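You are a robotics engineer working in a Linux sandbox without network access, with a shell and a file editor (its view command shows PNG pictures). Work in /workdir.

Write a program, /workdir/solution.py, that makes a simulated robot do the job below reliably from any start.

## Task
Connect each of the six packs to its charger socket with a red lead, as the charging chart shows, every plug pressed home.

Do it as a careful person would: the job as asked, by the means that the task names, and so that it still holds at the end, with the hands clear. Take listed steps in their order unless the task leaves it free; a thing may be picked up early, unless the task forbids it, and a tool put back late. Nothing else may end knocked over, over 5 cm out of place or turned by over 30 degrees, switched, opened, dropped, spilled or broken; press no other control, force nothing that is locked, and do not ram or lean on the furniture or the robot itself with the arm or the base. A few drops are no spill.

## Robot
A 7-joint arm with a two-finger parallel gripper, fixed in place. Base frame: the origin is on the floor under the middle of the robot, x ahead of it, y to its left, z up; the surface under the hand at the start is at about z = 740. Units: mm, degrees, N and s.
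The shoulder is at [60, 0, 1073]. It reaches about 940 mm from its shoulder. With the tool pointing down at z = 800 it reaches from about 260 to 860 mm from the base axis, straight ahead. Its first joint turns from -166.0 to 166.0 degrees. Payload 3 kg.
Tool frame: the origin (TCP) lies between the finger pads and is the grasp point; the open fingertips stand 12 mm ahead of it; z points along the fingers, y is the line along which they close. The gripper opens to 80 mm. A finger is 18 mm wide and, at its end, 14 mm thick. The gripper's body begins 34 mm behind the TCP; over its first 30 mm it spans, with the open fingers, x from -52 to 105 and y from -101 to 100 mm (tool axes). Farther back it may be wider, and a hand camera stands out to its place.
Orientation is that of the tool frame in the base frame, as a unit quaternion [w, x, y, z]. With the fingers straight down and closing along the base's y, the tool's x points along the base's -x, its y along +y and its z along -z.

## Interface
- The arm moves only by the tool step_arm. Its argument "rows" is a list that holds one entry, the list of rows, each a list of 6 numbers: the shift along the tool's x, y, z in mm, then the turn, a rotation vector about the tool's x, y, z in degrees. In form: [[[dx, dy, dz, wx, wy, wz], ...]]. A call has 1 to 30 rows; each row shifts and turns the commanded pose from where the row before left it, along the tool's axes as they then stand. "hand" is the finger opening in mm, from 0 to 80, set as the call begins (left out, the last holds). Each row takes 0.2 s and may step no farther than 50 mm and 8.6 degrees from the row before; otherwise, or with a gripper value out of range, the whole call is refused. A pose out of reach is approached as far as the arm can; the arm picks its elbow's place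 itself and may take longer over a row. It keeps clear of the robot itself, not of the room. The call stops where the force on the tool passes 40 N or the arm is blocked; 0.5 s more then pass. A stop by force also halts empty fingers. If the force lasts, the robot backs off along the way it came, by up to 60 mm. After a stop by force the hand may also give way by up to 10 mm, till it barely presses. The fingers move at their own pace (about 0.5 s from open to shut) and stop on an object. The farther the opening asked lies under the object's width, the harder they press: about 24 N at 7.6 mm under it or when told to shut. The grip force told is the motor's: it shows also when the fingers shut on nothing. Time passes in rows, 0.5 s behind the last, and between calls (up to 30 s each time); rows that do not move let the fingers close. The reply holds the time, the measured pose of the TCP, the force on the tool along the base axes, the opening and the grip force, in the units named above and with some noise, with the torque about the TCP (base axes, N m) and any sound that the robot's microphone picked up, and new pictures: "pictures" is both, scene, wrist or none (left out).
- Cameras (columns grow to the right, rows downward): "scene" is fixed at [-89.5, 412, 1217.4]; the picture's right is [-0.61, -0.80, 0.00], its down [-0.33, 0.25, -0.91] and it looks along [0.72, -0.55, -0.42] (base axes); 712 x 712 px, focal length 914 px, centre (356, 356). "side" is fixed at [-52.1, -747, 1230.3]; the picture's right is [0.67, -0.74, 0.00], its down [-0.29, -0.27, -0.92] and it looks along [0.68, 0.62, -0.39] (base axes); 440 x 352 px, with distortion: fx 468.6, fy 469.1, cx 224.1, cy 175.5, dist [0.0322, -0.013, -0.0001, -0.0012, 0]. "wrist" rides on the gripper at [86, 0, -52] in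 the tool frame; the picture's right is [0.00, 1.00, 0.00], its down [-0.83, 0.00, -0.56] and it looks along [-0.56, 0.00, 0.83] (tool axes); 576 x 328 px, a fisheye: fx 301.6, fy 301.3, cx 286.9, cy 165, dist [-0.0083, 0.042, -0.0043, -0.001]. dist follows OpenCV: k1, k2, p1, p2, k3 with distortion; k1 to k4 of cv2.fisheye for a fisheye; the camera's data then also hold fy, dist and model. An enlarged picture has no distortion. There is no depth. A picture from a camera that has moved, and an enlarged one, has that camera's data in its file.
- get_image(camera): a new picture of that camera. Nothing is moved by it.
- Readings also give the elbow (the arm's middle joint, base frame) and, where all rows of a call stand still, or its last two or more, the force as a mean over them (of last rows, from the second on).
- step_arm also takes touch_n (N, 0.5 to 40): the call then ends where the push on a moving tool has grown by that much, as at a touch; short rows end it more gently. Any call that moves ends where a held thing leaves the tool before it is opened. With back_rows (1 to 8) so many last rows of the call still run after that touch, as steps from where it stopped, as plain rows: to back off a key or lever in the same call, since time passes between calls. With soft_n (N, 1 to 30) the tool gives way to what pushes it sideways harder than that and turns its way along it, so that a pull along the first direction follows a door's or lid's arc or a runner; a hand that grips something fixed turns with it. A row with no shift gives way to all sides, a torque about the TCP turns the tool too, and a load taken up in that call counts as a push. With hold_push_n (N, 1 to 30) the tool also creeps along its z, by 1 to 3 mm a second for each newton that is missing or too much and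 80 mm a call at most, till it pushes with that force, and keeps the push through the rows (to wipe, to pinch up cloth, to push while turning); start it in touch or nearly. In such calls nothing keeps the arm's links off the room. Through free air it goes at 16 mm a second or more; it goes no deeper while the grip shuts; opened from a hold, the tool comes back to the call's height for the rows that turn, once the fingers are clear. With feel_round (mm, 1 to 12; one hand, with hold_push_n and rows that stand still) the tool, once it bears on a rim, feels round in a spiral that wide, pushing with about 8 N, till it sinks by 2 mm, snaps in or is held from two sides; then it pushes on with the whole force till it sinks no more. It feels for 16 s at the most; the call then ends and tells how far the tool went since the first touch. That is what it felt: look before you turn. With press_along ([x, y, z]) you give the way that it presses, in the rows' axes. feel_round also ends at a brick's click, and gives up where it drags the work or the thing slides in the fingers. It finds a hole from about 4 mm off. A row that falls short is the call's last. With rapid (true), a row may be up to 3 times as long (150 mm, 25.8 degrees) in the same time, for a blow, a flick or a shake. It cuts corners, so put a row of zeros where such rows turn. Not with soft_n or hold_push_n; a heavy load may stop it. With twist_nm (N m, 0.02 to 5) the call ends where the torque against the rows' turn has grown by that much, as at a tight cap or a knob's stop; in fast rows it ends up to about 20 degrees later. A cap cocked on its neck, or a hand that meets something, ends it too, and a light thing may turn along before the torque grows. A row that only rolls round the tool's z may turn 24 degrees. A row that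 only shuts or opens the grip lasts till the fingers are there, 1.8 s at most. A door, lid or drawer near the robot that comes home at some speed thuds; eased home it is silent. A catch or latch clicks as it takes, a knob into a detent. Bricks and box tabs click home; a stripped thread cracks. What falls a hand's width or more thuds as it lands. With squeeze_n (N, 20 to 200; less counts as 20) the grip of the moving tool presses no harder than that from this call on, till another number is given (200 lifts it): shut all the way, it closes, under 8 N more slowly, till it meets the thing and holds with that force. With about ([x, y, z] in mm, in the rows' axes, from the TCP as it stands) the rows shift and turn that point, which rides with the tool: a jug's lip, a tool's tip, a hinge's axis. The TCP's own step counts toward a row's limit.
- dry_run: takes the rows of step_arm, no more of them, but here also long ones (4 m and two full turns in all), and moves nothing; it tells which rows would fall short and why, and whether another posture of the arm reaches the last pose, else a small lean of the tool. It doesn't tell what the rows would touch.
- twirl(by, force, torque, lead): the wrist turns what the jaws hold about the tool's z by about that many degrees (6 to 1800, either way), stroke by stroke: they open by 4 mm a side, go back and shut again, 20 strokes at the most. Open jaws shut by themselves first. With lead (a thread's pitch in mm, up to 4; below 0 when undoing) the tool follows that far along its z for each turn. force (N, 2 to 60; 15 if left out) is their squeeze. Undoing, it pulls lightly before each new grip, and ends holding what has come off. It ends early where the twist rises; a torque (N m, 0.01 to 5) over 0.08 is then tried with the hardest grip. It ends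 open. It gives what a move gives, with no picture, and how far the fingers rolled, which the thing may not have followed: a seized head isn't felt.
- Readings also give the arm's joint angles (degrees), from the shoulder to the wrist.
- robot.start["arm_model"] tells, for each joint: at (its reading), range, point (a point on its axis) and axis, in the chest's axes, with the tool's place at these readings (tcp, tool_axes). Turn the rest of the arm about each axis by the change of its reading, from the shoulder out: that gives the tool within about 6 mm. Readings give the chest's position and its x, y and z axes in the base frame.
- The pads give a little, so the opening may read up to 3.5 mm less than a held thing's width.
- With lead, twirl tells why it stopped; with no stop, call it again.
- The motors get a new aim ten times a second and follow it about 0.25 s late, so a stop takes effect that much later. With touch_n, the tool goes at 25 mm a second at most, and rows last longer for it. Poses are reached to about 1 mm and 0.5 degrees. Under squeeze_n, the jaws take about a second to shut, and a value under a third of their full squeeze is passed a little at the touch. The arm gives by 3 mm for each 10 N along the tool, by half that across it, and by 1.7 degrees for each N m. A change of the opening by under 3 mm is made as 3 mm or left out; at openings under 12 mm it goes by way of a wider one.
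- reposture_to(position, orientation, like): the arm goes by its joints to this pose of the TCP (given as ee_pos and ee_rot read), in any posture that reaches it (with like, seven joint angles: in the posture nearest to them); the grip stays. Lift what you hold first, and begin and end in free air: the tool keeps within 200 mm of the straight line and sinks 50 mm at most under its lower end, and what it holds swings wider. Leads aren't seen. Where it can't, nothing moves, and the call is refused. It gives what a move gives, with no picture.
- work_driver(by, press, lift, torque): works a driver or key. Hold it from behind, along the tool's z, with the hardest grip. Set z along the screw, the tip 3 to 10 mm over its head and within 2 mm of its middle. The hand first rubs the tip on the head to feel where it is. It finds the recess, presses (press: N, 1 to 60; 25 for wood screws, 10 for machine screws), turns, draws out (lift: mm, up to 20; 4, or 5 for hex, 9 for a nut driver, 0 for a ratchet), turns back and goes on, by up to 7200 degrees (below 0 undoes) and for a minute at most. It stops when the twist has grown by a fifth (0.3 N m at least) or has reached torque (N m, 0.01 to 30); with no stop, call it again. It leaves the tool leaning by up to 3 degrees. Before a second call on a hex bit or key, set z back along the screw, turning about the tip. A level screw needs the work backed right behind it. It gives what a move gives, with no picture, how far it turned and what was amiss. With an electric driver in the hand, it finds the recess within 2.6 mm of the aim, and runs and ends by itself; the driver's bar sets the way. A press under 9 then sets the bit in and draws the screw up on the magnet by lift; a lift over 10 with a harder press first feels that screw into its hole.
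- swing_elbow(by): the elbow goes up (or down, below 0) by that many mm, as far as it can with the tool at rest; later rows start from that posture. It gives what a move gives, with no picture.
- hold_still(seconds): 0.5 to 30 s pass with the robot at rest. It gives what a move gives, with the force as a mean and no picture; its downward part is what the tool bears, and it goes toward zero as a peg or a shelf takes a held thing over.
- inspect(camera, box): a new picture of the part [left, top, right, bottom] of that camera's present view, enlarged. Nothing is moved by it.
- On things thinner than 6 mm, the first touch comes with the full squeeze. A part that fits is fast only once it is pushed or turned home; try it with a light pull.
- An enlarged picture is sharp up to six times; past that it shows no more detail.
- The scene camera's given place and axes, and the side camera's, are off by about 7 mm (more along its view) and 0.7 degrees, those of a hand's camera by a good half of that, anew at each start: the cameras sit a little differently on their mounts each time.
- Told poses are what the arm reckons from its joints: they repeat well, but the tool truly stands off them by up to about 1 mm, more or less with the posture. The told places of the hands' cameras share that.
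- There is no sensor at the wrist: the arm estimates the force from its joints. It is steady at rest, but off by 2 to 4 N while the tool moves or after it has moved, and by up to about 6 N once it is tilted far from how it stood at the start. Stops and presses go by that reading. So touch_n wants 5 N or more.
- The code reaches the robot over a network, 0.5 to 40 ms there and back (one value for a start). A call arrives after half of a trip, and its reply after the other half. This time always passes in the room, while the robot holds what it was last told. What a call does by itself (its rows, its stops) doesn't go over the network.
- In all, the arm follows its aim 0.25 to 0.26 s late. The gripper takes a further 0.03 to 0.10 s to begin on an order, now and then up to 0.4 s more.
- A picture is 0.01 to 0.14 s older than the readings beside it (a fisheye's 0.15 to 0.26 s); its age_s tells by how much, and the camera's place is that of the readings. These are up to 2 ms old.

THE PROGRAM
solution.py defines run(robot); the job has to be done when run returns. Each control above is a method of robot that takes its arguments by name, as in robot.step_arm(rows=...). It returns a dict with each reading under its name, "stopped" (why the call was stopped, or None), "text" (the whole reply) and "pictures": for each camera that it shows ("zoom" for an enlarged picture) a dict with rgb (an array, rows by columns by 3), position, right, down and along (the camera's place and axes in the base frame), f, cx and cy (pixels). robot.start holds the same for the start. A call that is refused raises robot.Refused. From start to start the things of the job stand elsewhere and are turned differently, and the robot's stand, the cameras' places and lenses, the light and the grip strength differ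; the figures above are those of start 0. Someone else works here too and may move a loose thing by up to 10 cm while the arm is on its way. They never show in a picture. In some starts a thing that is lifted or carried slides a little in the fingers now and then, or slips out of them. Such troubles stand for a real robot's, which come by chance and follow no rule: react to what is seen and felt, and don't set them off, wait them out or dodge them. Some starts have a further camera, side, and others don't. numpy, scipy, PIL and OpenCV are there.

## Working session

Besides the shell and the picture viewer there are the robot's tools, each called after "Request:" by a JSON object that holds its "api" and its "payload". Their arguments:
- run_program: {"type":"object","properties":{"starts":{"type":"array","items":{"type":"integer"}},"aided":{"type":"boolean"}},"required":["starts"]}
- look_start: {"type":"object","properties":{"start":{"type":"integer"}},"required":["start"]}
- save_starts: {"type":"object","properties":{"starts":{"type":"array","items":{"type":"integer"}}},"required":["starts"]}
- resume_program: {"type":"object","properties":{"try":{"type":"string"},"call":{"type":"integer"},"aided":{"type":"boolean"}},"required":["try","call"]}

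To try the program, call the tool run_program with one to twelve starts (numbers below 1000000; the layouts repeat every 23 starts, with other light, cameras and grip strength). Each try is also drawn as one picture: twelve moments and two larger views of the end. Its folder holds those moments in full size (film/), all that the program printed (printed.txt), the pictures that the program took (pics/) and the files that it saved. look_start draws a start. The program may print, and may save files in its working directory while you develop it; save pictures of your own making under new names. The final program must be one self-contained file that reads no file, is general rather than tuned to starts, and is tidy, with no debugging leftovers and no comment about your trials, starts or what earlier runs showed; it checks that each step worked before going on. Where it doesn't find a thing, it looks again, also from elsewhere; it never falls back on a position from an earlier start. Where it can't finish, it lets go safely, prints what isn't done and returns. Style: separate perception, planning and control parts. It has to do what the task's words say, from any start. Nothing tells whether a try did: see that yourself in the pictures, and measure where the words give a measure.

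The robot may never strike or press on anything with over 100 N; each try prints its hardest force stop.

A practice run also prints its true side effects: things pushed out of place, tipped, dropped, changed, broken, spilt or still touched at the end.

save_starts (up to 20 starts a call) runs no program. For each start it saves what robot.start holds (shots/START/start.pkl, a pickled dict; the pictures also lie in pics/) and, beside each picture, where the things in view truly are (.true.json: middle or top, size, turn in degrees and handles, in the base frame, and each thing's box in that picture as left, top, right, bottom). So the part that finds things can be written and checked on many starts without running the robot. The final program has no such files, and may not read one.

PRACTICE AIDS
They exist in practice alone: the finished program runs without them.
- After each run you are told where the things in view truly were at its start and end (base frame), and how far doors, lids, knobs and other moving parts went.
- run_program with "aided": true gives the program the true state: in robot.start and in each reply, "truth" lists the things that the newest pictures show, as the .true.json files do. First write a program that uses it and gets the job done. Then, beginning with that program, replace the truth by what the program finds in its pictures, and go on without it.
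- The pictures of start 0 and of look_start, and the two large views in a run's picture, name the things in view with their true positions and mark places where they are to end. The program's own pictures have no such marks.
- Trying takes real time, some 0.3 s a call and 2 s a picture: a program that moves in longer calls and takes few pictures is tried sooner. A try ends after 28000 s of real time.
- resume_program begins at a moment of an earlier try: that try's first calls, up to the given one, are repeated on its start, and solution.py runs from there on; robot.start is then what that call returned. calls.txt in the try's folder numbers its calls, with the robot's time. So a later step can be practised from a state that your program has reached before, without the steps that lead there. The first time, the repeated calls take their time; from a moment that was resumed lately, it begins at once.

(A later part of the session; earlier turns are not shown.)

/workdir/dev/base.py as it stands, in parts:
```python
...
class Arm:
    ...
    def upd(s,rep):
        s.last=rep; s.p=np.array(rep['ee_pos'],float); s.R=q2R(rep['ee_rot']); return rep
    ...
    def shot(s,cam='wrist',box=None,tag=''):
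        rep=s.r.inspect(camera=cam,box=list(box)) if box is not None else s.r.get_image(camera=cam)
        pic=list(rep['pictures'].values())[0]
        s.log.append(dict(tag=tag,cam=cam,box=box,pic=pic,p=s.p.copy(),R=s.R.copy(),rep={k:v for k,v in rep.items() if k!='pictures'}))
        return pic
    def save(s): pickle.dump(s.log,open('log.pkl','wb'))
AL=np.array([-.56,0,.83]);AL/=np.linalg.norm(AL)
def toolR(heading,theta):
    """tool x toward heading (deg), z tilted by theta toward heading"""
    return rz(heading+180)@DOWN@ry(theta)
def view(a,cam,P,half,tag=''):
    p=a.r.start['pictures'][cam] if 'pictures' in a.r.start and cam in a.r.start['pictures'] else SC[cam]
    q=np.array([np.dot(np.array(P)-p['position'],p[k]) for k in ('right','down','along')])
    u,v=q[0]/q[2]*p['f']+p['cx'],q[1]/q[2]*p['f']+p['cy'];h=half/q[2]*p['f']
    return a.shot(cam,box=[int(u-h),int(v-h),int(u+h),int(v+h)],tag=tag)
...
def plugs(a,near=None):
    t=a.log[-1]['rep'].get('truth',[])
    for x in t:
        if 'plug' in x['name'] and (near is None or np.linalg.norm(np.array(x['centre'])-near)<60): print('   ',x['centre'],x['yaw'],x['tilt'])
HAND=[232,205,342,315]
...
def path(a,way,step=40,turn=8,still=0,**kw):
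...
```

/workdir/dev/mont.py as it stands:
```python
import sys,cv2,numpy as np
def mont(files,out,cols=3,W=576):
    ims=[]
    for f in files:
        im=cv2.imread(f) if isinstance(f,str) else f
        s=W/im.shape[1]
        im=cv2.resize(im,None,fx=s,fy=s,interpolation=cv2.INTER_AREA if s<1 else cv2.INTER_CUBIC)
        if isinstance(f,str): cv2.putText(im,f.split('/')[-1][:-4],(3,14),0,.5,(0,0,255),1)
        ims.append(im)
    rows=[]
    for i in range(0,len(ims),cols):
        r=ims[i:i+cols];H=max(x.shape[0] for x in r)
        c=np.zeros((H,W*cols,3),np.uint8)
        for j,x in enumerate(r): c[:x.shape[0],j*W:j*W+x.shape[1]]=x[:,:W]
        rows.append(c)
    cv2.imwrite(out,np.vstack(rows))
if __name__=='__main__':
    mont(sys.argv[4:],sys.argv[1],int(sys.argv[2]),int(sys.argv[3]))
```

Request:
{"api": "run_program", "payload": {"starts": [0], "aided": true}}

```text
start 0: the program ran to its end; ended at 25 s after 27 calls; force stops 0; side effects: ch lead2 b is still touched; picture: runs/007_start0/film.png
truly, at the start (base frame, mm): charging lead middle [659.0, 33.0, 754.0]; yellow plug middle [756.0, 3.0, 745.0], turned -104.0 degrees; yellow plug middle [556.0, 52.0, 745.0], turned -104.0 degrees; charging lead middle [640.0, 85.0, 743.0]; yellow plug middle [741.0, 65.0, 745.0], turned -101.0 degrees; yellow plug middle [539.0, 105.0, 745.0], turned -101.0 degrees; charging lead middle [550.0, 155.0, 743.0]; yellow plug middle [652.0, 168.0, 745.0], turned -83.0 degrees; yellow plug middle [447.0, 143.0, 745.0], turned -83.0 degrees; charging lead middle [697.0, -328.0, 744.0]; yellow plug middle [799.0, -318.0, 745.0], turned -85.0 degrees; yellow plug middle [594.0, -335.0, 745.0], turned -85.0 degrees; charging lead middle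 [562.0, -371.0, 743.0]; yellow plug middle [660.0, -405.0, 745.0], turned -109.0 degrees; yellow plug middle [465.0, -336.0, 745.0], turned -109.0 degrees; charging lead middle [629.0, -461.0, 743.0]
truly, at the end (base frame, mm): charging lead middle [659.0, 33.0, 754.0]; yellow plug middle [756.0, 3.0, 745.0], turned -104.0 degrees; yellow plug middle [556.0, 52.0, 745.0], turned -104.0 degrees; charging lead middle [640.0, 85.0, 743.0]; yellow plug middle [741.0, 65.0, 745.0], turned -101.0 degrees; yellow plug middle [539.0, 105.0, 745.0], turned -101.0 degrees; charging lead middle [424.0, -15.0, 817.0]; yellow plug middle [348.0, -12.0, 757.0], turned 96.0 degrees; yellow plug middle [483.0, -17.0, 783.0], turned 90.0 degrees; charging lead middle [697.0, -328.0, 744.0]; yellow plug middle [799.0, -318.0, 745.0], turned -85.0 degrees; yellow plug middle [594.0, -335.0, 745.0], turned -85.0 degrees; charging lead middle [562.0, -371.0, 743.0]; yellow plug middle [660.0, -405.0, 745.0], turned -109.0 degrees; yellow plug middle [465.0, -336.0, 745.0], turned -109.0 degrees; charging lead middle [629.0, -461.0, 743.0]
.6, 7.7] 
[454.04898713 143.86550679 755.67461339]
time_s: 5.2
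ee_pos: [454.3, 144.1, 755.0]
ee_rot: [-0.257, -0.057, 0.965, -0.015]
force: [0.8, -1.7, 0.6]
mean force: [0.7, -1.59, 0.59]
moment: [0.27, -0.18, -0.16]
grip_width: 16.0
gripper_force: 24.3
joint angles: [13.3, 29.9, 4.7, 129.1, 4.1, 50.5, 7.7]
elbow: [281.0, 58.9, 1306.0]
joints allow a turn about the tool's z of: [150.0, -260.0]
chest position: [-0.2, 0.0, 1072.8]
chest axes: [[1.0, 0.0, 0.0], [0.0, 1.0, 0.0], [0.0, 0.0, 1.0]]
    [447.0, 143.0, 745.0] -83.0 90
path [ 420.  100. 1000.  187.    0.] -> [420.6 100.4 999.7] [187.3   0.3] F [0.2, -1.1, -0.2] w 16.0 None [11.3, -24.9, 4.4, 155.4, 2.1, 49.8, 6.6] 
path [ 400.  -18. 1000.  360.    0.] -> [399.8 -19.  999.1] [ 3.599e+02 -1.000e-01] F [0.5, -0.1, 0.3] w 16.0 None [32.7, -38.9, -37.6, 159.8, -27.0, 56.0, -162.1] 
path [450. -18. 800. 360.   0.] -> [451.1 -18.3 800.1] [360.  -0.] F [0.8, 0.0, -0.4] w 16.0 None [40.0, 15.4, -34.9, 154.7, 35.6, 15.3, -208.6] 
    [453.0, -18.0, 788.0] 89.0 60
path [476.3 -18.  783.6 360.    0. ] -> [475.6 -17.1 783. ] [360.1   0. ] F [0.1, -1.0, 0.2] w 16.0 None [31.0, 20.3, -26.0, 149.4, 36.5, 15.1, -209.3] 
path [485.3 -18.  783.6 360.    0. ] -> [481.2 -17.9 784.2] [ 3.601e+02 -1.000e-01] F [-0.8, -1.4, 0.4] w 16.0 stopped in row 5: the force on the tool changed by as much as was asked; the commanded pose now lies on the row's line, as far along as the tool got [27.6, 19.9, -23.6, 149.1, 30.8, 14.7, -204.8] 
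[482.28237761 -18.         783.65      ]
path [486.6 -18.  788.7 360.    0. ] -> [481.7 -18.2 786.1] [360.1  -0.6] F [-11.8, -1.4, -1.3] w 16.0 None [21.4, 18.6, -18.9, 149.3, 24.3, 14.9, -200.3] 
    [484.0, -18.0, 774.0] 90.0 59
path [491.2 -18.  792.6 360.    0. ] -> [492.8 -18.  795.1] [3.599e+02 1.000e-01] F [-9.4, -2.5, 1.6] w 16.0 None [16.0, 17.3, -15.1, 148.5, 16.6, 15.3, -194.4] 
    [490.0, -18.0, 781.0] 90.0 29
path [496.8 -18.  795.1 360.    0. ] -> [497.4 -18.  794.7] [3.599e+02 2.000e-01] F [-7.4, -0.7, 1.5] w 16.0 None [15.8, 17.7, -14.9, 147.7, 16.7, 15.6, -194.5] 
    [492.0, -18.0, 781.0] 90.0 19
path [503.  -18.  795.9 360.    0. ] -> [503.2 -18.  796.1] [3.599e+02 2.000e-01] F [-6.4, -1.1, 1.1] w 16.0 None [15.8, 18.0, -15.0, 146.8, 16.3, 16.2, -194.1] 
    [495.0, -18.0, 782.0] 90.0 3
path [488.2 -18.  796.1 360.    0. ] -> [490.6 -17.3 796.7] [3.599e+02 1.000e-01] F [-0.1, 0.2, -0.9] w 16.0 None [15.3, 16.7, -14.5, 149.0, 16.5, 15.4, -194.4] 
    [483.0, -17.0, 783.0] 90.0 3
```

```bash
cd /workdir; P=runs/007_start0/pics; ls $P/*.png | xargs -n1 basename | tr '\n' ' '; S=($(ls $P/*scene*.png)); Z=($(ls $P/*zoom*.png)); python3 dev/mont.py v/m.png 4 480 ${S[@]:1:4} ${Z[2]} ${Z[4]} ${Z[6]} ${Z[7]}
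```

```text
000_scene.png 000_side.png 000_wrist.png 005_zoom.png 007_scene.png 008_side.png 011_scene.png 012_side.png 014_scene.png 015_zoom.png 017_zoom.png 020_zoom.png 023_zoom.png 025_zoom.png 027_zoom.png 029_zoom.png 030_scene.png 
```

View /workdir/v/m.png

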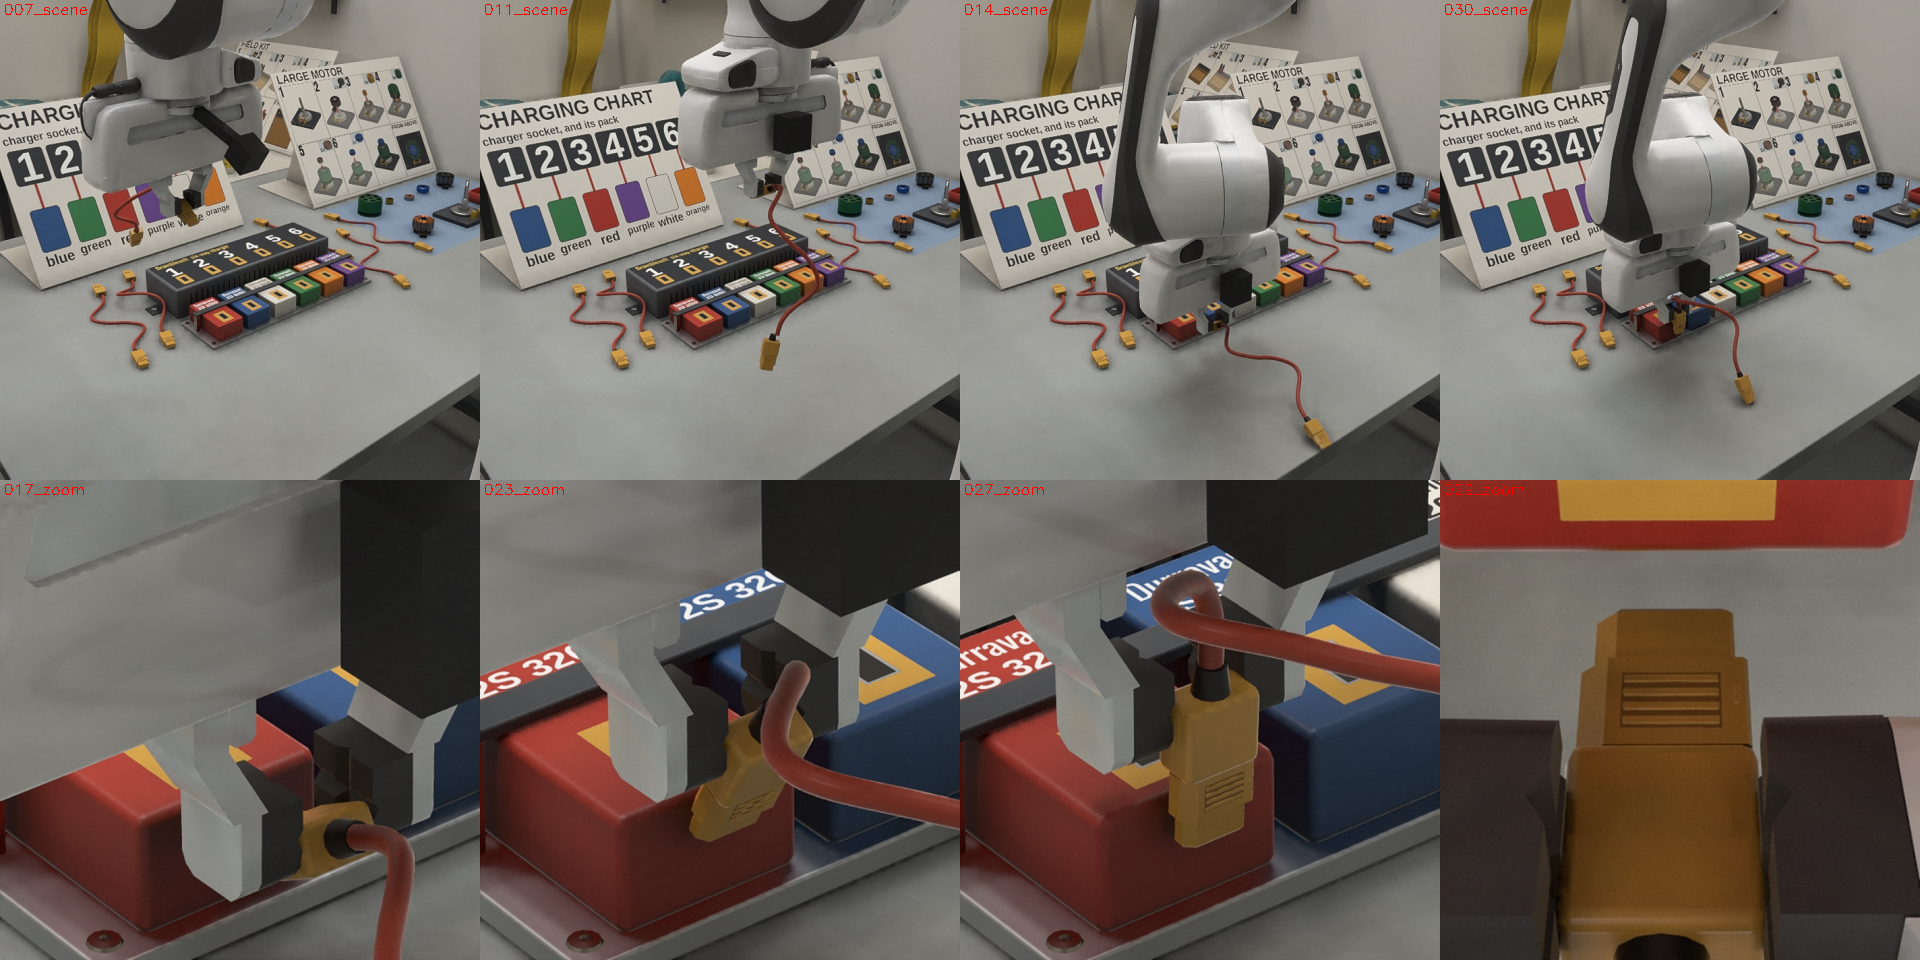

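```bash
cd /workdir; cat dev/base.py > solution.py; cat >> solution.py <<'EOF'
def run(robot):
    a=Arm(robot)
    S=np.array([519.2,-18.1,775.7])
    tip=np.array([-7.0,0,32.7])
    h=270
    R=toolR(h,0)
    p=S-R@tip
    path(a,[(a.p+[-5,0,40],360,0),(p+[0,0,25],h,0),(p+[0,0,4],h,0)],still=2)
    a.shot(box=HAND);plugs(a,a.p)
    view(a,'side',S+[0,0,15],45)
    path(a,[(p+[0,0,-9],h,0)],step=2,touch_n=5);print(p)
    a.shot(box=HAND);plugs(a,a.p)
    r=a.upd(robot.step_arm(rows=[[[0]*6]*5],hold_push_n=25,feel_round=3));print(r['text'])
    a.shot(box=HAND);plugs(a,a.p)
    r=a.upd(robot.step_arm(rows=[[[0]*6]*3],hand=30));print(r['text'])
    path(a,[(a.p+[0,0,40],h,0),(a.p+[0,-100,150],h,0)])
    a.shot('scene');plugs(a);view(a,'scene',S+[0,0,15],45);view(a,'side',S+[0,0,15],200)
    a.save()
EOF
```

```text
(no output)
```

Request:
{"api": "resume_program", "payload": {"try": "runs/007_start0", "call": 27, "aided": true}}

```text
start 0: the program ran to its end; ended at 45 s after 12 calls; force stops 0; side effects: none; picture: runs/008_start0/film.png
truly, at the start (base frame, mm): charging lead middle [659.0, 33.0, 754.0]; yellow plug middle [756.0, 3.0, 745.0], turned -104.0 degrees; yellow plug middle [556.0, 52.0, 745.0], turned -104.0 degrees; charging lead middle [640.0, 85.0, 743.0]; yellow plug middle [741.0, 65.0, 745.0], turned -101.0 degrees; yellow plug middle [539.0, 105.0, 745.0], turned -101.0 degrees; charging lead middle [550.0, 155.0, 743.0]; yellow plug middle [652.0, 168.0, 745.0], turned -83.0 degrees; yellow plug middle [447.0, 143.0, 745.0], turned -83.0 degrees; charging lead middle [697.0, -328.0, 744.0]; yellow plug middle [799.0, -318.0, 745.0], turned -85.0 degrees; yellow plug middle [594.0, -335.0, 745.0], turned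 -85.0 degrees; charging lead middle [562.0, -371.0, 743.0]; yellow plug middle [660.0, -405.0, 745.0], turned -109.0 degrees; yellow plug middle [465.0, -336.0, 745.0], turned -109.0 degrees; charging lead middle [629.0, -461.0, 743.0]
truly, at the end (base frame, mm): charging lead middle [659.0, 33.0, 754.0]; yellow plug middle [756.0, 3.0, 745.0], turned -104.0 degrees; yellow plug middle [556.0, 52.0, 745.0], turned -104.0 degrees; charging lead middle [640.0, 85.0, 743.0]; yellow plug middle [741.0, 65.0, 745.0], turned -101.0 degrees; yellow plug middle [539.0, 105.0, 745.0], turned -101.0 degrees; charging lead middle [513.0, 38.0, 816.0]; yellow plug middle [502.0, 118.0, 757.0], turned 22.0 degrees; yellow plug middle [519.0, -18.0, 784.0], turned 0.0 degrees; charging lead middle [697.0, -328.0, 744.0]; yellow plug middle [799.0, -318.0, 745.0], turned -85.0 degrees; yellow plug middle [594.0, -335.0, 745.0], turned -85.0 degrees; charging lead middle [562.0, -371.0, 743.0]; yellow plug middle [660.0, -405.0, 745.0], turned -109.0 degrees; yellow plug middle [465.0, -336.0, 745.0], turned -109.0 degrees; charging lead middle [629.0, -461.0, 743.0]
path [519.2 -25.1 812.4 270.    0. ] -> [519.2 -25.2 811.8] [ 2.702e+02 -2.000e-01] F [0.1, -0.3, 0.2] w 16.0 None [28.3, 18.7, -27.5, 143.7, 24.1, 21.3, -110.8] 
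    [519.0, -17.0, 798.0] 1.0 3
path [519.2 -25.1 799.4 270.    0. ] -> [519.3 -24.9 803.7] [ 2.703e+02 -2.000e-01] F [-0.4, -0.2, 1.9] w 16.0 stopped in row 7: the force on the tool changed by as much as was asked; the commanded pose now lies on the row's line, as far along as the tool got [27.1, 20.0, -26.0, 143.3, 25.6, 20.4, -111.9] 
[519.2 -25.1 808.4]
    [520.0, -17.0, 790.0] 1.0 3
time_s: 41.0
ee_pos: [517.5, -26.5, 797.0]
ee_rot: [0.021, -0.705, 0.709, -0.006]
force: [-0.2, 0.3, 2.0]
mean force: [0.24, -0.64, 8.98]
moment: [-0.02, 0.05, 0.05]
grip_width: 16.0
gripper_force: 23.9
joint angles: [22.0, 20.2, -20.7, 144.3, 29.6, 16.5, -115.4]
elbow: [239.0, 41.1, 1343.0]
joints allow a turn about the tool's z of: [260.0, -160.0]
the tool went since the first touch: [-1.7, -1.5, -6.7]
chest position: [-0.3, 0.0, 1072.8]
chest axes: [[1.0, 0.0, 0.0001], [0.0, 1.0, 0.0], [-0.0001, 0.0, 1.0]]
heard: snap
stopped in row 5: it sank and bears again, or is held from two sides; the commanded pose is now the measured one
    [518.0, -18.0, 784.0] 0.0 2
time_s: 42.3
ee_pos: [517.8, -26.4, 796.4]
ee_rot: [0.021, -0.705, 0.709, -0.006]
force: [1.0, 0.6, 0.0]
mean force: [0.99, 0.53, 0.29]
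moment: [-0.07, 0.06, 0.05]
grip_width: 30.1
gripper_force: 0.0
joint angles: [21.9, 20.3, -20.6, 144.2, 29.7, 16.5, -115.5]
elbow: [240.0, 41.2, 1343.0]
joints allow a turn about the tool's z of: [260.0, -160.0]
chest position: [-0.2, 0.0, 1072.8]
chest axes: [[1.0, 0.0, 0.0], [0.0, 1.0, 0.0], [0.0, 0.0, 1.0]]
path [ 517.8 -126.4  946.4  270.     0. ] -> [ 518.  -125.9  945.8] [2.702e+02 1.000e-01] F [-0.1, 0.3, -0.2] w 30.1 None [24.0, -1.8, -39.4, 140.8, -2.0, 40.6, -104.0] 
    [756.0, 3.0, 745.0] -104.0 90
    [556.0, 52.0, 745.0] -104.0 90
    [741.0, 65.0, 745.0] -101.0 90
    [539.0, 105.0, 745.0] -101.0 90
    [502.0, 118.0, 757.0] 22.0 38
    [519.0, -18.0, 784.0] 0.0 1
    [799.0, -318.0, 745.0] -85.0 90
    [594.0, -335.0, 745.0] -85.0 90
    [660.0, -405.0, 745.0] -109.0 90
    [465.0, -336.0, 745.0] -109.0 90
```

```bash
cd /workdir; P=runs/008_start0/pics; ls $P/*.png | xargs -n1 basename | tr '\n' ' '; S=($(ls $P/*scene*.png)); Z=($(ls $P/*zoom*.png)); python3 dev/mont.py v/m.png 4 480 ${Z[@]} ${S[-1]}; tail -12 runs/008_start0/calls.txt
```

```text
032_scene.png 034_zoom.png 035_zoom.png 038_zoom.png 041_zoom.png 044_scene.png 045_zoom.png 046_zoom.png 28 29.1 s step_arm
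29 29.1 s inspect
30 29.2 s inspect
31 31.1 s step_arm
32 31.1 s inspect
33 41.0 s step_arm
34 41.0 s inspect
35 42.3 s step_arm
36 44.6 s step_arm
37 44.6 s get_image
38 44.7 s inspect
39 44.7 s inspect
```

View /workdir/v/m.png

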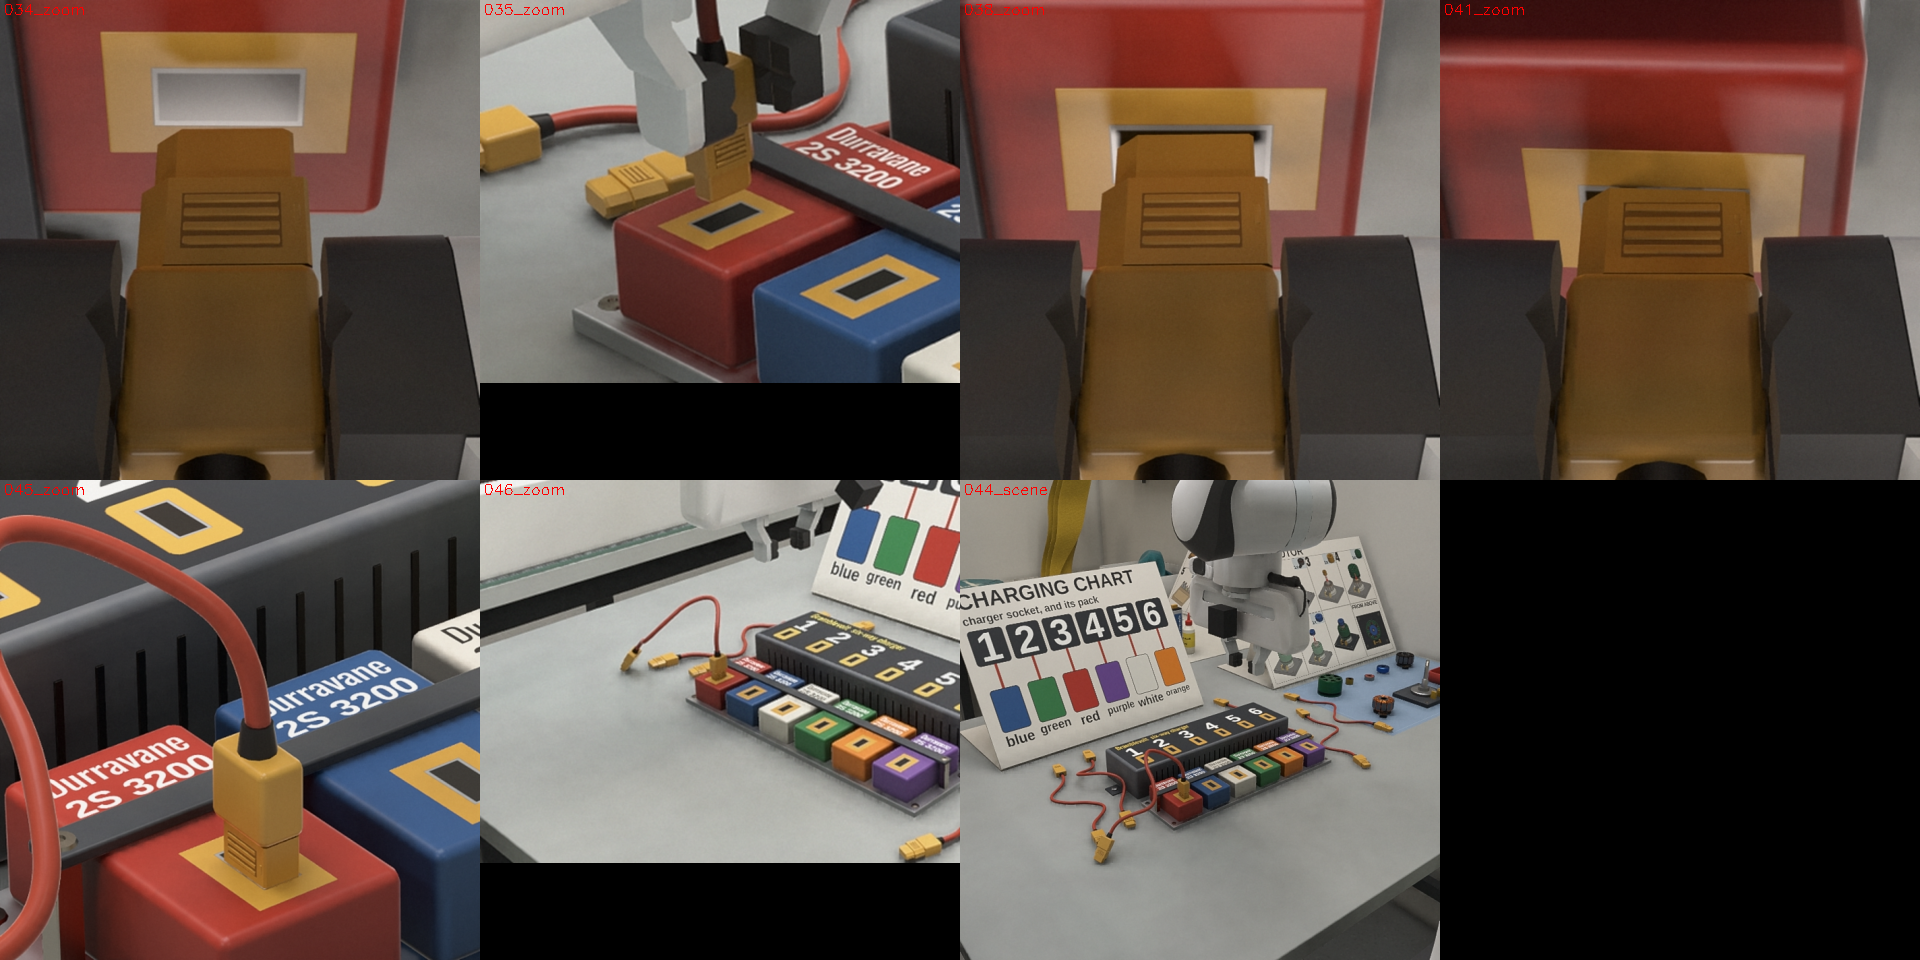

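```bash
cd /workdir; cat dev/base.py > solution.py; cat >> solution.py <<'EOF'
def run(robot):
    a=Arm(robot)
    def look(t,d,R): return np.array(t)-d*(R@AL)-R@np.array([86,0,-52.])
    T=[570,-143,780]
    for h,tilt,d,off in [(180,34,330,(0,0,0)),(180,10,260,(0,0,0)),(180,50,260,(0,0,0)),(90,34,300,(0,0,0)),(90,0,260,(0,0,0)),(90,0,180,(0,80,0)),(90,0,180,(0,-80,0)),(180,34,190,(0,0,0)),(270,0,180,(0,-80,0)),(270,0,180,(0,80,0)),(270,0,300,(0,0,0)),(270,34,300,(0,0,0)),(270,45,200,(0,0,0))]:
        path(a,[(look(np.add(T,off),d,toolR(h,tilt)),h,tilt)],still=4)
        a.shot(box=[147,25,427,305],tag='cal')
    for h,tilt,d in [(270,34,125),(270,0,135),(187,0,135),(187,34,125),(187,50,125),(100,0,135)]:
        path(a,[(look([447,143,745],d+20,toolR(h,tilt)),h,tilt)],still=4)
        a.shot(box=[232,110,342,220],tag='plug')
    path(a,[(a.p+[0,0,100],180,0)],hand=16,still=4)
    a.shot(box=[207,190,367,328],tag='fing')
    a.save()
EOF
```

```text
(no output)
```

Request:
{"api": "run_program", "payload": {"starts": [0,23], "aided": true}}

```text
start 0: the program ran to its end; ended at 55 s after 40 calls; force stops 0; side effects: none; picture: runs/009_start0/film.png
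truly, at the start (base frame, mm): charging lead middle [659.0, 33.0, 754.0]; yellow plug middle [756.0, 3.0, 745.0], turned -104.0 degrees; yellow plug middle [556.0, 52.0, 745.0], turned -104.0 degrees; charging lead middle [640.0, 85.0, 743.0]; yellow plug middle [741.0, 65.0, 745.0], turned -101.0 degrees; yellow plug middle [539.0, 105.0, 745.0], turned -101.0 degrees; charging lead middle [550.0, 155.0, 743.0]; yellow plug middle [652.0, 168.0, 745.0], turned -83.0 degrees; yellow plug middle [447.0, 143.0, 745.0], turned -83.0 degrees; charging lead middle [697.0, -328.0, 744.0]; yellow plug middle [799.0, -318.0, 745.0], turned -85.0 degrees; yellow plug middle [594.0, -335.0, 745.0], turned -85.0 degrees; charging lead middle [562.0, -371.0, 743.0]; yellow plug middle [660.0, -405.0, 745.0], turned -109.0 degrees; yellow plug middle [465.0, -336.0, 745.0], turned -109.0 degrees; charging lead middle [629.0, -461.0, 743.0]
truly, at the end (base frame, mm): charging lead middle [659.0, 33.0, 754.0]; yellow plug middle [756.0, 3.0, 745.0], turned -104.0 degrees; yellow plug middle [556.0, 52.0, 745.0], turned -104.0 degrees; charging lead middle [640.0, 85.0, 743.0]; yellow plug middle [741.0, 65.0, 745.0], turned -101.0 degrees; yellow plug middle [539.0, 105.0, 745.0], turned -101.0 degrees; charging lead middle [550.0, 155.0, 743.0]; yellow plug middle [652.0, 168.0, 745.0], turned -83.0 degrees; yellow plug middle [447.0, 143.0, 745.0], turned -83.0 degrees; charging lead middle [697.0, -328.0, 744.0]; yellow plug middle [799.0, -318.0, 745.0], turned -85.0 degrees; yellow plug middle [594.0, -335.0, 745.0], turned -85.0 degrees; charging lead middle [562.0, -371.0, 743.0]; yellow plug middle [660.0, -405.0, 745.0], turned -109.0 degrees; yellow plug middle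 [465.0, -336.0, 745.0], turned -109.0 degrees; charging lead middle [629.0, -461.0, 743.0]
3.5] 
path [570.  -83.6 943.5  90.    0. ] -> [570.2 -83.3 943.2] [89.8  0.2] F [0.3, -1.0, 0.0] w 80.0 None [7.2, 5.3, -16.5, 132.9, 2.6, 41.8, 79.0] 
path [570.  -48.3 877.2  90.    0. ] -> [569.7 -48.9 877.7] [89.8 -0.2] F [1.1, -0.6, 0.2] w 80.0 None [8.9, 12.7, -14.0, 135.1, 5.3, 32.5, 81.0] 
path [ 570.  -208.3  877.2   90.     0. ] -> [ 570.1 -208.3  876.6] [90. -0.] F [0.8, 0.6, 0.0] w 80.0 None [-3.9, 18.6, -18.0, 126.8, 9.5, 36.1, 61.3] 
path [ 612.2 -143.   878.8  180.    34. ] -> [ 612.2 -142.4  879.8] [180.   33.9] F [0.4, -0.1, -1.1] w 80.0 None [-9.9, 37.3, -2.7, 91.2, -5.2, 84.8, -10.6] 
path [ 570.  -237.7  877.2  270.     0. ] -> [ 570.1 -238.2  876.5] [2.702e+02 1.000e-01] F [-0.3, 0.8, -0.9] w 80.0 None [-36.1, 19.5, 11.0, 124.7, -6.3, 36.3, -110.8] 
path [570.  -77.7 877.2 270.    0. ] -> [570.1 -77.5 877.7] [2.702e+02 1.000e-01] F [0.7, -0.9, 0.0] w 80.0 None [-25.2, 13.4, 16.1, 134.4, -7.0, 32.9, -93.8] 
path [ 570.  -224.8  976.7  270.     0. ] -> [ 569.4 -225.1  977.2] [ 2.698e+02 -2.000e-01] F [0.2, -0.3, -0.3] w 80.0 None [-34.7, 8.3, 11.0, 122.9, -1.9, 49.3, -112.4] 
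path [ 570.  -100.8  988.8  270.    34. ] -> [ 570.5 -100.5  988.4] [269.9  34. ] F [0.4, -1.5, -0.2] w 80.0 None [-19.5, 2.5, 17.3, 130.9, -44.4, 54.5, -62.9] 
path [570.  -80.8 878.7 270.   45. ] -> [569.6 -81.5 878.2] [270.3  45. ] F [0.2, -0.5, -0.7] w 80.0 None [-13.3, 18.3, 16.2, 129.3, -64.3, 58.2, -39.6] 
path [447.  185.2 798.8 270.   34. ] -> [447.3 185.5 799.1] [269.9  33.9] F [1.0, -0.9, 0.8] w 80.0 None [2.2, 26.0, 31.3, 133.2, -50.0, 58.8, -16.6] 
path [447.  142.3 821.5 270.    0. ] -> [447.2 142.4 821.5] [270.    0.4] F [-0.6, -0.5, 0.7] w 80.0 None [-25.7, 13.3, 40.6, 152.2, -27.5, 19.9, -49.8] 
path [446.3 142.9 821.5 187.    0. ] -> [446.7 142.9 821.5] [ 1.869e+02 -1.000e-01] F [-0.5, -0.2, -0.5] w 80.0 None [-8.9, 10.7, 26.0, 153.3, -14.9, 17.4, 24.0] 
path [488.9 148.1 798.8 187.   34. ] -> [488.5 148.1 798.6] [187.1  33.9] F [1.1, 0.1, 0.0] w 80.0 None [-10.0, 32.8, 27.1, 119.9, -9.1, 64.6, 16.9] 
path [502.  149.8 785.1 187.   50. ] -> [502.3 150.2 784.6] [187.1  50.3] F [2.4, -0.2, 0.6] w 80.0 None [-6.2, 46.4, 24.5, 101.2, -8.0, 85.9, 16.9] 
path [446.9 143.7 821.5 100.    0. ] -> [447.  143.5 821.6] [99.8  0.3] F [0.7, -0.2, 0.2] w 80.0 None [11.6, 9.4, 7.8, 153.7, -3.5, 16.7, 103.0] 
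path [447.  143.5 921.6 180.    0. ] -> [446.8 144.  921. ] [1.802e+02 1.000e-01] F [1.0, -0.2, -1.2] w 16.0 None [10.3, -7.9, 10.5, 153.2, 2.3, 34.8, 18.6]

start 23: the program ran to its end; ended at 55 s after 40 calls; force stops 0; side effects: none; picture: runs/009_start23/film.png
truly, at the start (base frame, mm): charging lead middle [659.0, 33.0, 754.0]; yellow plug middle [756.0, 3.0, 745.0], turned -104.0 degrees; yellow plug middle [556.0, 52.0, 745.0], turned -104.0 degrees; charging lead middle [640.0, 85.0, 743.0]; yellow plug middle [741.0, 65.0, 745.0], turned -101.0 degrees; yellow plug middle [539.0, 104.0, 745.0], turned -101.0 degrees; charging lead middle [550.0, 155.0, 743.0]; yellow plug middle [652.0, 168.0, 745.0], turned -83.0 degrees; yellow plug middle [448.0, 143.0, 745.0], turned -83.0 degrees; charging lead middle [697.0, -328.0, 744.0]; yellow plug middle [799.0, -319.0, 745.0], turned -85.0 degrees; yellow plug middle [594.0, -336.0, 745.0], turned -85.0 degrees; charging lead middle [562.0, -371.0, 743.0]; yellow plug middle [659.0, -405.0, 745.0], turned -109.0 degrees; yellow plug middle [465.0, -337.0, 745.0], turned -109.0 degrees; charging lead middle [629.0, -461.0, 743.0]
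truly, at the end (base frame, mm): charging lead middle [659.0, 33.0, 754.0]; yellow plug middle [756.0, 3.0, 745.0], turned -104.0 degrees; yellow plug middle [556.0, 52.0, 745.0], turned -104.0 degrees; charging lead middle [640.0, 85.0, 743.0]; yellow plug middle [741.0, 65.0, 745.0], turned -101.0 degrees; yellow plug middle [539.0, 104.0, 745.0], turned -101.0 degrees; charging lead middle [550.0, 155.0, 743.0]; yellow plug middle [652.0, 168.0, 745.0], turned -83.0 degrees; yellow plug middle [448.0, 143.0, 745.0], turned -83.0 degrees; charging lead middle [697.0, -328.0, 744.0]; yellow plug middle [799.0, -319.0, 745.0], turned -85.0 degrees; yellow plug middle [594.0, -336.0, 745.0], turned -85.0 degrees; charging lead middle [562.0, -371.0, 743.0]; yellow plug middle [659.0, -405.0, 745.0], turned -109.0 degrees; yellow plug middle [465.0, -337.0, 745.0], turned -109.0 degrees; charging lead middle [629.0, -461.0, 743.0]
 76.6, 43.1] 
path [570.  -83.6 943.5  90.    0. ] -> [570.  -83.8 943.3] [90.2 -0.2] F [0.3, -0.5, -1.2] w 80.1 None [9.0, 5.4, -18.3, 132.9, 2.3, 42.1, 78.9] 
path [570.  -48.3 877.2  90.    0. ] -> [570.  -48.7 877.5] [89.6  0.2] F [0.0, -0.4, 0.0] w 80.1 None [10.4, 12.8, -15.4, 135.1, 6.7, 32.5, 80.1] 
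path [ 570.  -208.3  877.2   90.     0. ] -> [ 570.9 -208.5  878.2] [90.3  0. ] F [-0.2, 1.5, -0.5] w 80.1 None [-2.5, 18.6, -19.4, 126.7, 10.1, 36.3, 60.4] 
path [ 612.2 -143.   878.8  180.    34. ] -> [ 612.  -142.8  878.2] [179.9  34.1] F [0.8, 2.2, -0.8] w 80.1 None [-7.5, 37.7, -5.6, 91.0, -3.8, 84.7, -11.4] 
path [ 570.  -237.7  877.2  270.     0. ] -> [ 570.5 -237.8  877.3] [ 2.702e+02 -1.000e-01] F [-1.8, 0.8, -1.0] w 80.1 None [-33.4, 19.2, 8.4, 124.7, -4.5, 36.3, -111.9] 
path [570.  -77.7 877.2 270.    0. ] -> [570.1 -77.4 876.7] [2.7e+02 1.0e-01] F [-0.9, -0.6, -0.4] w 80.1 None [-22.3, 13.3, 13.3, 134.4, -5.8, 32.7, -94.4] 
path [ 570.  -224.8  976.7  270.     0. ] -> [ 569.4 -224.6  977.1] [2.699e+02 1.000e-01] F [-0.2, 2.0, -1.9] w 80.1 None [-31.7, 8.0, 8.1, 123.3, -1.6, 48.7, -112.6] 
path [ 570.  -100.8  988.8  270.    34. ] -> [ 571.  -100.6  988.9] [269.9  34.1] F [-0.8, -1.4, -0.8] w 80.1 None [-16.5, 2.8, 14.5, 130.4, -44.0, 55.3, -63.5] 
path [570.  -80.8 878.7 270.   45. ] -> [570.  -80.6 878.5] [270.   44.8] F [-1.0, -1.3, -1.3] w 80.1 None [-10.8, 18.1, 13.6, 129.3, -63.4, 57.5, -39.8] 
path [447.  185.2 798.8 270.   34. ] -> [446.9 184.8 798.9] [270.2  34. ] F [-1.3, -1.1, -0.4] w 80.1 None [4.4, 25.2, 29.0, 133.6, -49.2, 57.8, -17.5] 
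path [447.  142.3 821.5 270.    0. ] -> [446.6 142.4 821.5] [269.8   0. ] F [-0.6, 0.9, -1.2] w 80.1 None [-23.3, 12.6, 38.4, 152.7, -24.5, 19.0, -52.0] 
path [446.3 142.9 821.5 187.    0. ] -> [446.8 142.5 821.1] [187.   0.] F [0.6, 0.8, -1.3] w 80.1 None [-6.1, 10.4, 23.4, 153.3, -14.1, 17.6, 23.5] 
path [488.9 148.1 798.8 187.   34. ] -> [488.5 148.7 799.9] [187.1  33.9] F [1.5, 1.7, -0.6] w 80.1 None [-8.3, 32.3, 25.5, 119.9, -8.1, 64.5, 16.3] 
path [502.  149.8 785.1 187.   50. ] -> [502.2 149.6 784.5] [187.   49.8] F [1.7, 2.5, -0.2] w 80.1 None [-5.0, 45.7, 23.1, 101.7, -7.2, 85.2, 16.0] 
path [446.9 143.7 821.5 100.    0. ] -> [446.6 144.1 821.7] [100.    0.2] F [0.8, 0.8, -2.2] w 80.1 None [12.9, 9.5, 6.8, 153.4, -3.1, 17.3, 102.6] 
path [446.6 144.1 921.7 180.    0. ] -> [446.9 143.9 921.6] [1.798e+02 1.000e-01] F [0.7, 1.1, -2.8] w 15.9 None [11.3, -8.0, 9.5, 153.1, 2.3, 34.8, 18.9]
```

```bash
cd /workdir; cat > dev/ba2.py <<'EOF'
import sys; sys.path.insert(0,'dev')
from base import *
from scipy.optimize import least_squares
np.set_printoptions(precision=2,suppress=True,linewidth=150)
def cam(l,d=np.zeros(7)):
    p=l['pic'];C=np.array([p['right'],p['down'],p['along']]).T
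    u,_,vt=np.linalg.svd(C);C=u@vt
    R=l['R'];return p['position']+R@d[:3],R@Rot.from_rotvec(d[3:6],degrees=True).as_matrix()@R.T@C,p['f']*(1+d[6]/100),np.array([p['cx'],p['cy']])
def proj(c,X):
    q=(X-c[0])@c[1];return q[...,:2]/q[...,2:]*c[2]+c[3]
def meas(l,c,P,w=2.5):
    g=np.arange(-14,14.01,.1);gx,gy=np.meshgrid(g,g,indexing='ij')
    uv=proj(c,np.stack([gx+P[0],gy+P[1],gx*0+P[2]],-1)).astype(np.float32)
    if uv.min()<0 or uv.max()>575: return
    o=cv2.remap(l['pic']['rgb'],uv[...,0],uv[...,1],cv2.INTER_CUBIC).astype(float)
    y=o[...,0]-o[...,2]
    def edges(pr,h):
        out=[]
        for s in (-1,1):
            r=s*g; sel=(r>h-w)&(r<h+w); dp=np.gradient(pr)*s
            i=np.argmax(np.where(sel,dp,-1e9)); ww=np.clip(dp[i-8:i+9],0,None)**2
            out.append((ww*g[i-8:i+9]).sum()/ww.sum())
        return out
    ex=edges(y[:,abs(g)<2.5].mean(1),8.0);ey=edges(y[abs(g)<5].mean(0),4.4)
    return proj(c,P+[np.mean(ex),np.mean(ey),0]),ex[1]-ex[0],ey[1]-ey[0]
def solve(run,fitf):
    L=[l for l in pickle.load(open(f'runs/{run}/log.pkl','rb')) if l['tag']=='cal']
    def XX(x): return np.array([[x[0]+97.2*r+x[3]*(c-2.5),x[1]+50*c,x[2]+18*r] for r in (0,1) for c in range(6)])
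    x=np.r_[np.zeros(7),519.2,-268,773,0]
    for it in range(5):
        obs=[];X=XX(x[7:])
        for k,l in enumerate(L):
            c=cam(l,x[:7])
            for j,P in enumerate(X):
                try: m=meas(l,c,P,4 if it<2 else 2)
                except Exception: m=None
                if m and abs(m[1]-16)<1 and abs(m[2]-8.8)<.7: obs.append((k,j,*m))
        def res(x):
            X=XX(x[7:]);cs=[cam(l,x[:7]) for l in L]
            return np.concatenate([(proj(cs[o[0]],X[o[1]])-o[2])/cs[o[0]][2]*np.linalg.norm(cs[o[0]][0]-X[o[1]]) for o in obs]+[[x[6]*(0 if fitf else 100),0]])
        s=least_squares(res,x,loss='soft_l1',f_scale=.3);x=s.x
    print(run,x,s.cost,np.median([o[3:] for o in obs],axis=0));r=s.fun.reshape(-1,2)[:-1]
    if fitf:
      for k in range(len(L)):
        q=r[[o[0]==k for o in obs]];print(k,len(q),q.mean(0),q.std(0),L[k]['pic']['position']-L[k]['p']-L[k]['R']@[86,0,-52])
    return x
if __name__=='__main__':
  for run in ['009_start0','009_start23']:
    solve(run,0);solve(run,1)
EOF
python3 dev/ba2.py
```

```text
009_start0 [  -3.52    2.04    6.12   -0.07   -0.1     0.22   -0.    519.05 -267.6   772.84    0.  ] 3.369708429400237 [16.06  8.74]
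009_start0 [  -3.57    2.04    6.18   -0.07   -0.1     0.22   -0.03  519.05 -267.6   772.84    0.  ] 3.3357555764473217 [16.06  8.73]
0 12 [-0.08  0.04] [0.06 0.06] [-0.31 -0.02  0.64]
1 9 [0.49 0.06] [0.02 0.04] [-0.19 -1.02  0.83]
2 10 [-0.25 -0.11] [0.03 0.1 ] [ 0.05 -0.27  0.98]
3 12 [-0.18  0.08] [0.08 0.05] [0.18 0.09 0.73]
4 10 [ 0.23 -0.  ] [0.09 0.11] [0.2  0.05 0.86]
5 9 [-0.02 -0.07] [0.05 0.09] [0.73 0.08 0.57]
6 6 [0.08 0.08] [0.03 0.08] [0.31 0.1  0.5 ]
7 8 [ 0.09 -0.1 ] [0.02 0.07] [-0.18 -0.35  1.05]
8 9 [0.05 0.09] [0.1  0.09] [ 0.23 -0.67  0.88]
9 6 [-0.3   0.08] [0.09 0.03] [ 0.23 -0.47  0.88]
10 11 [ 0.32 -0.22] [0.09 0.07] [ 0.32 -0.58  0.47]
11 12 [-0.13  0.06] [0.07 0.07] [ 0.21 -0.74  0.82]
12 8 [-0.07  0.01] [0.03 0.08] [ 0.38 -0.54  0.9 ]
009_start23 [   1.13   -1.61    2.15   -0.1    -0.02    0.03   -0.    518.67 -268.63  773.04    0.01] 3.5679005211564117 [16.15  8.83]
009_start23 [   1.11   -1.61    2.23   -0.1    -0.02    0.03   -0.04  518.67 -268.62  773.04    0.01] 3.452678375095089 [16.14  8.83]
0 12 [0.25 0.25] [0.14 0.08] [-0.31 -0.22  0.64]
1 10 [-0.    0.08] [0.11 0.07] [ 0.01 -0.14  0.83]
2 10 [-0.2  -0.16] [0.07 0.11] [-0.09 -0.37  0.92]
3 12 [ 0.02 -0.11] [0.12 0.1 ] [0.49 0.41 0.85]
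4 9 [-0.01 -0.15] [0.1  0.24] [0.17 0.28 0.87]
5 9 [-0.06 -0.16] [0.13 0.23] [0.41 0.42 0.73]
6 6 [-0.02  0.3 ] [0.09 0.12] [0.24 0.3  0.6 ]
7 8 [-0.12 -0.06] [0.05 0.03] [-0.01  0.07  0.84]
8 9 [0.28 0.07] [0.09 0.17] [ 0.23 -0.33  0.82]
9 6 [ 0.12 -0.14] [0.04 0.09] [ 0.07 -0.27  0.88]
10 12 [-0.12 -0.01] [0.03 0.18] [ 0.3  -0.47  0.78]
11 12 [-0.09 -0.02] [0.13 0.08] [ 0.47 -0.28  1.01]
12 8 [0.08 0.13] [0.07 0.06] [ 0.33 -0.76  0.9 ]
```

```bash
cd /workdir; cat dev/base.py > solution.py; cat >> solution.py <<'EOF'
def run(robot):
    a=Arm(robot)
    S=np.array([519.0,-18.1,773])
    path(a,[([518.5,-26,812],270,0),([519,-18,815],300,0),([515,-18,815],375,0)],hand=22,turn=5,still=3)
    a.shot('scene');plugs(a,S+[-120,0,-10])
    path(a,[([505,-18,830],375,0)],hand=50,still=1)
    path(a,[([505,-18,930],375,0)],step=15,still=10)
    a.shot('scene');view(a,'side',S+[0,0,15],200);plugs(a)
    a.upd(robot.hold_still(seconds=20))
    a.shot('scene');plugs(a)
    a.save()
EOF
```

```text
(no output)
```

Request:
{"api": "resume_program", "payload": {"try": "runs/008_start0", "call": 35, "aided": true}}

```text
start 0: the program ran to its end; ended at 73 s after 8 calls; force stops 0; side effects: none; picture: runs/010_start0/film.png
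truly, at the start (base frame, mm): charging lead middle [659.0, 33.0, 754.0]; yellow plug middle [756.0, 3.0, 745.0], turned -104.0 degrees; yellow plug middle [556.0, 52.0, 745.0], turned -104.0 degrees; charging lead middle [640.0, 85.0, 743.0]; yellow plug middle [741.0, 65.0, 745.0], turned -101.0 degrees; yellow plug middle [539.0, 105.0, 745.0], turned -101.0 degrees; charging lead middle [550.0, 155.0, 743.0]; yellow plug middle [652.0, 168.0, 745.0], turned -83.0 degrees; yellow plug middle [447.0, 143.0, 745.0], turned -83.0 degrees; charging lead middle [697.0, -328.0, 744.0]; yellow plug middle [799.0, -318.0, 745.0], turned -85.0 degrees; yellow plug middle [594.0, -335.0, 745.0], turned -85.0 degrees; charging lead middle [562.0, -371.0, 743.0]; yellow plug middle [660.0, -405.0, 745.0], turned -109.0 degrees; yellow plug middle [465.0, -336.0, 745.0], turned -109.0 degrees; charging lead middle [629.0, -461.0, 743.0]
truly, at the end (base frame, mm): charging lead middle [659.0, 33.0, 754.0]; yellow plug middle [756.0, 3.0, 745.0], turned -104.0 degrees; yellow plug middle [556.0, 52.0, 745.0], turned -104.0 degrees; charging lead middle [640.0, 85.0, 743.0]; yellow plug middle [741.0, 65.0, 745.0], turned -101.0 degrees; yellow plug middle [539.0, 105.0, 745.0], turned -101.0 degrees; charging lead middle [472.0, 18.0, 812.0]; yellow plug middle [393.0, 57.0, 757.0], turned 100.0 degrees; yellow plug middle [517.0, -17.0, 785.0], turned 1.0 degrees; charging lead middle [697.0, -328.0, 744.0]; yellow plug middle [799.0, -318.0, 745.0], turned -85.0 degrees; yellow plug middle [594.0, -335.0, 745.0], turned -85.0 degrees; charging lead middle [562.0, -371.0, 743.0]; yellow plug middle [660.0, -405.0, 745.0], turned -109.0 degrees; yellow plug middle [465.0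, -336.0, 745.0], turned -109.0 degrees; charging lead middle [629.0, -461.0, 743.0]
path [515. -18. 815. 375.   0.] -> [515.  -17.6 814.9] [3.749e+02 1.000e-01] F [1.5, -0.2, 0.5] w 22.1 None [5.0, 15.2, -6.3, 145.5, 5.0, 19.4, -200.8] 
path [505. -18. 830. 375.   0.] -> [504.6 -18.4 829.5] [3.749e+02 1.000e-01] F [1.4, -0.6, 0.5] w 50.2 None [5.2, 11.5, -6.9, 147.8, 3.8, 20.7, -200.1] 
path [505. -18. 930. 375.   0.] -> [505.6 -17.7 930.9] [3.749e+02 1.000e-01] F [0.4, 0.2, 0.0] w 50.2 None [5.2, -4.1, -7.5, 146.9, -0.9, 37.1, -196.6] 
    [756.0, 3.0, 745.0] -104.0 90
    [556.0, 52.0, 745.0] -104.0 90
    [741.0, 65.0, 745.0] -101.0 90
    [539.0, 105.0, 745.0] -101.0 90
    [393.0, 57.0, 757.0] 100.0 49
    [517.0, -17.0, 785.0] 1.0 9
    [799.0, -318.0, 745.0] -85.0 90
    [594.0, -335.0, 745.0] -85.0 90
    [660.0, -405.0, 745.0] -109.0 90
    [465.0, -336.0, 745.0] -109.0 90
    [756.0, 3.0, 745.0] -104.0 90
    [556.0, 52.0, 745.0] -104.0 90
    [741.0, 65.0, 745.0] -101.0 90
    [539.0, 105.0, 745.0] -101.0 90
    [393.0, 57.0, 757.0] 100.0 49
    [517.0, -17.0, 785.0] 1.0 9
    [799.0, -318.0, 745.0] -85.0 90
    [594.0, -335.0, 745.0] -85.0 90
    [660.0, -405.0, 745.0] -109.0 90
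    [465.0, -336.0, 745.0] -109.0 90
```

```bash
cd /workdir; P=$(ls -d runs/* | tail -1)/pics; S=($(ls $P/*scene*.png)); Z=($(ls $P/*zoom*.png)); python3 dev/mont.py v/m.png 4 480 ${S[@]: -3} ${Z[@]}
```

```text
(no output)
```

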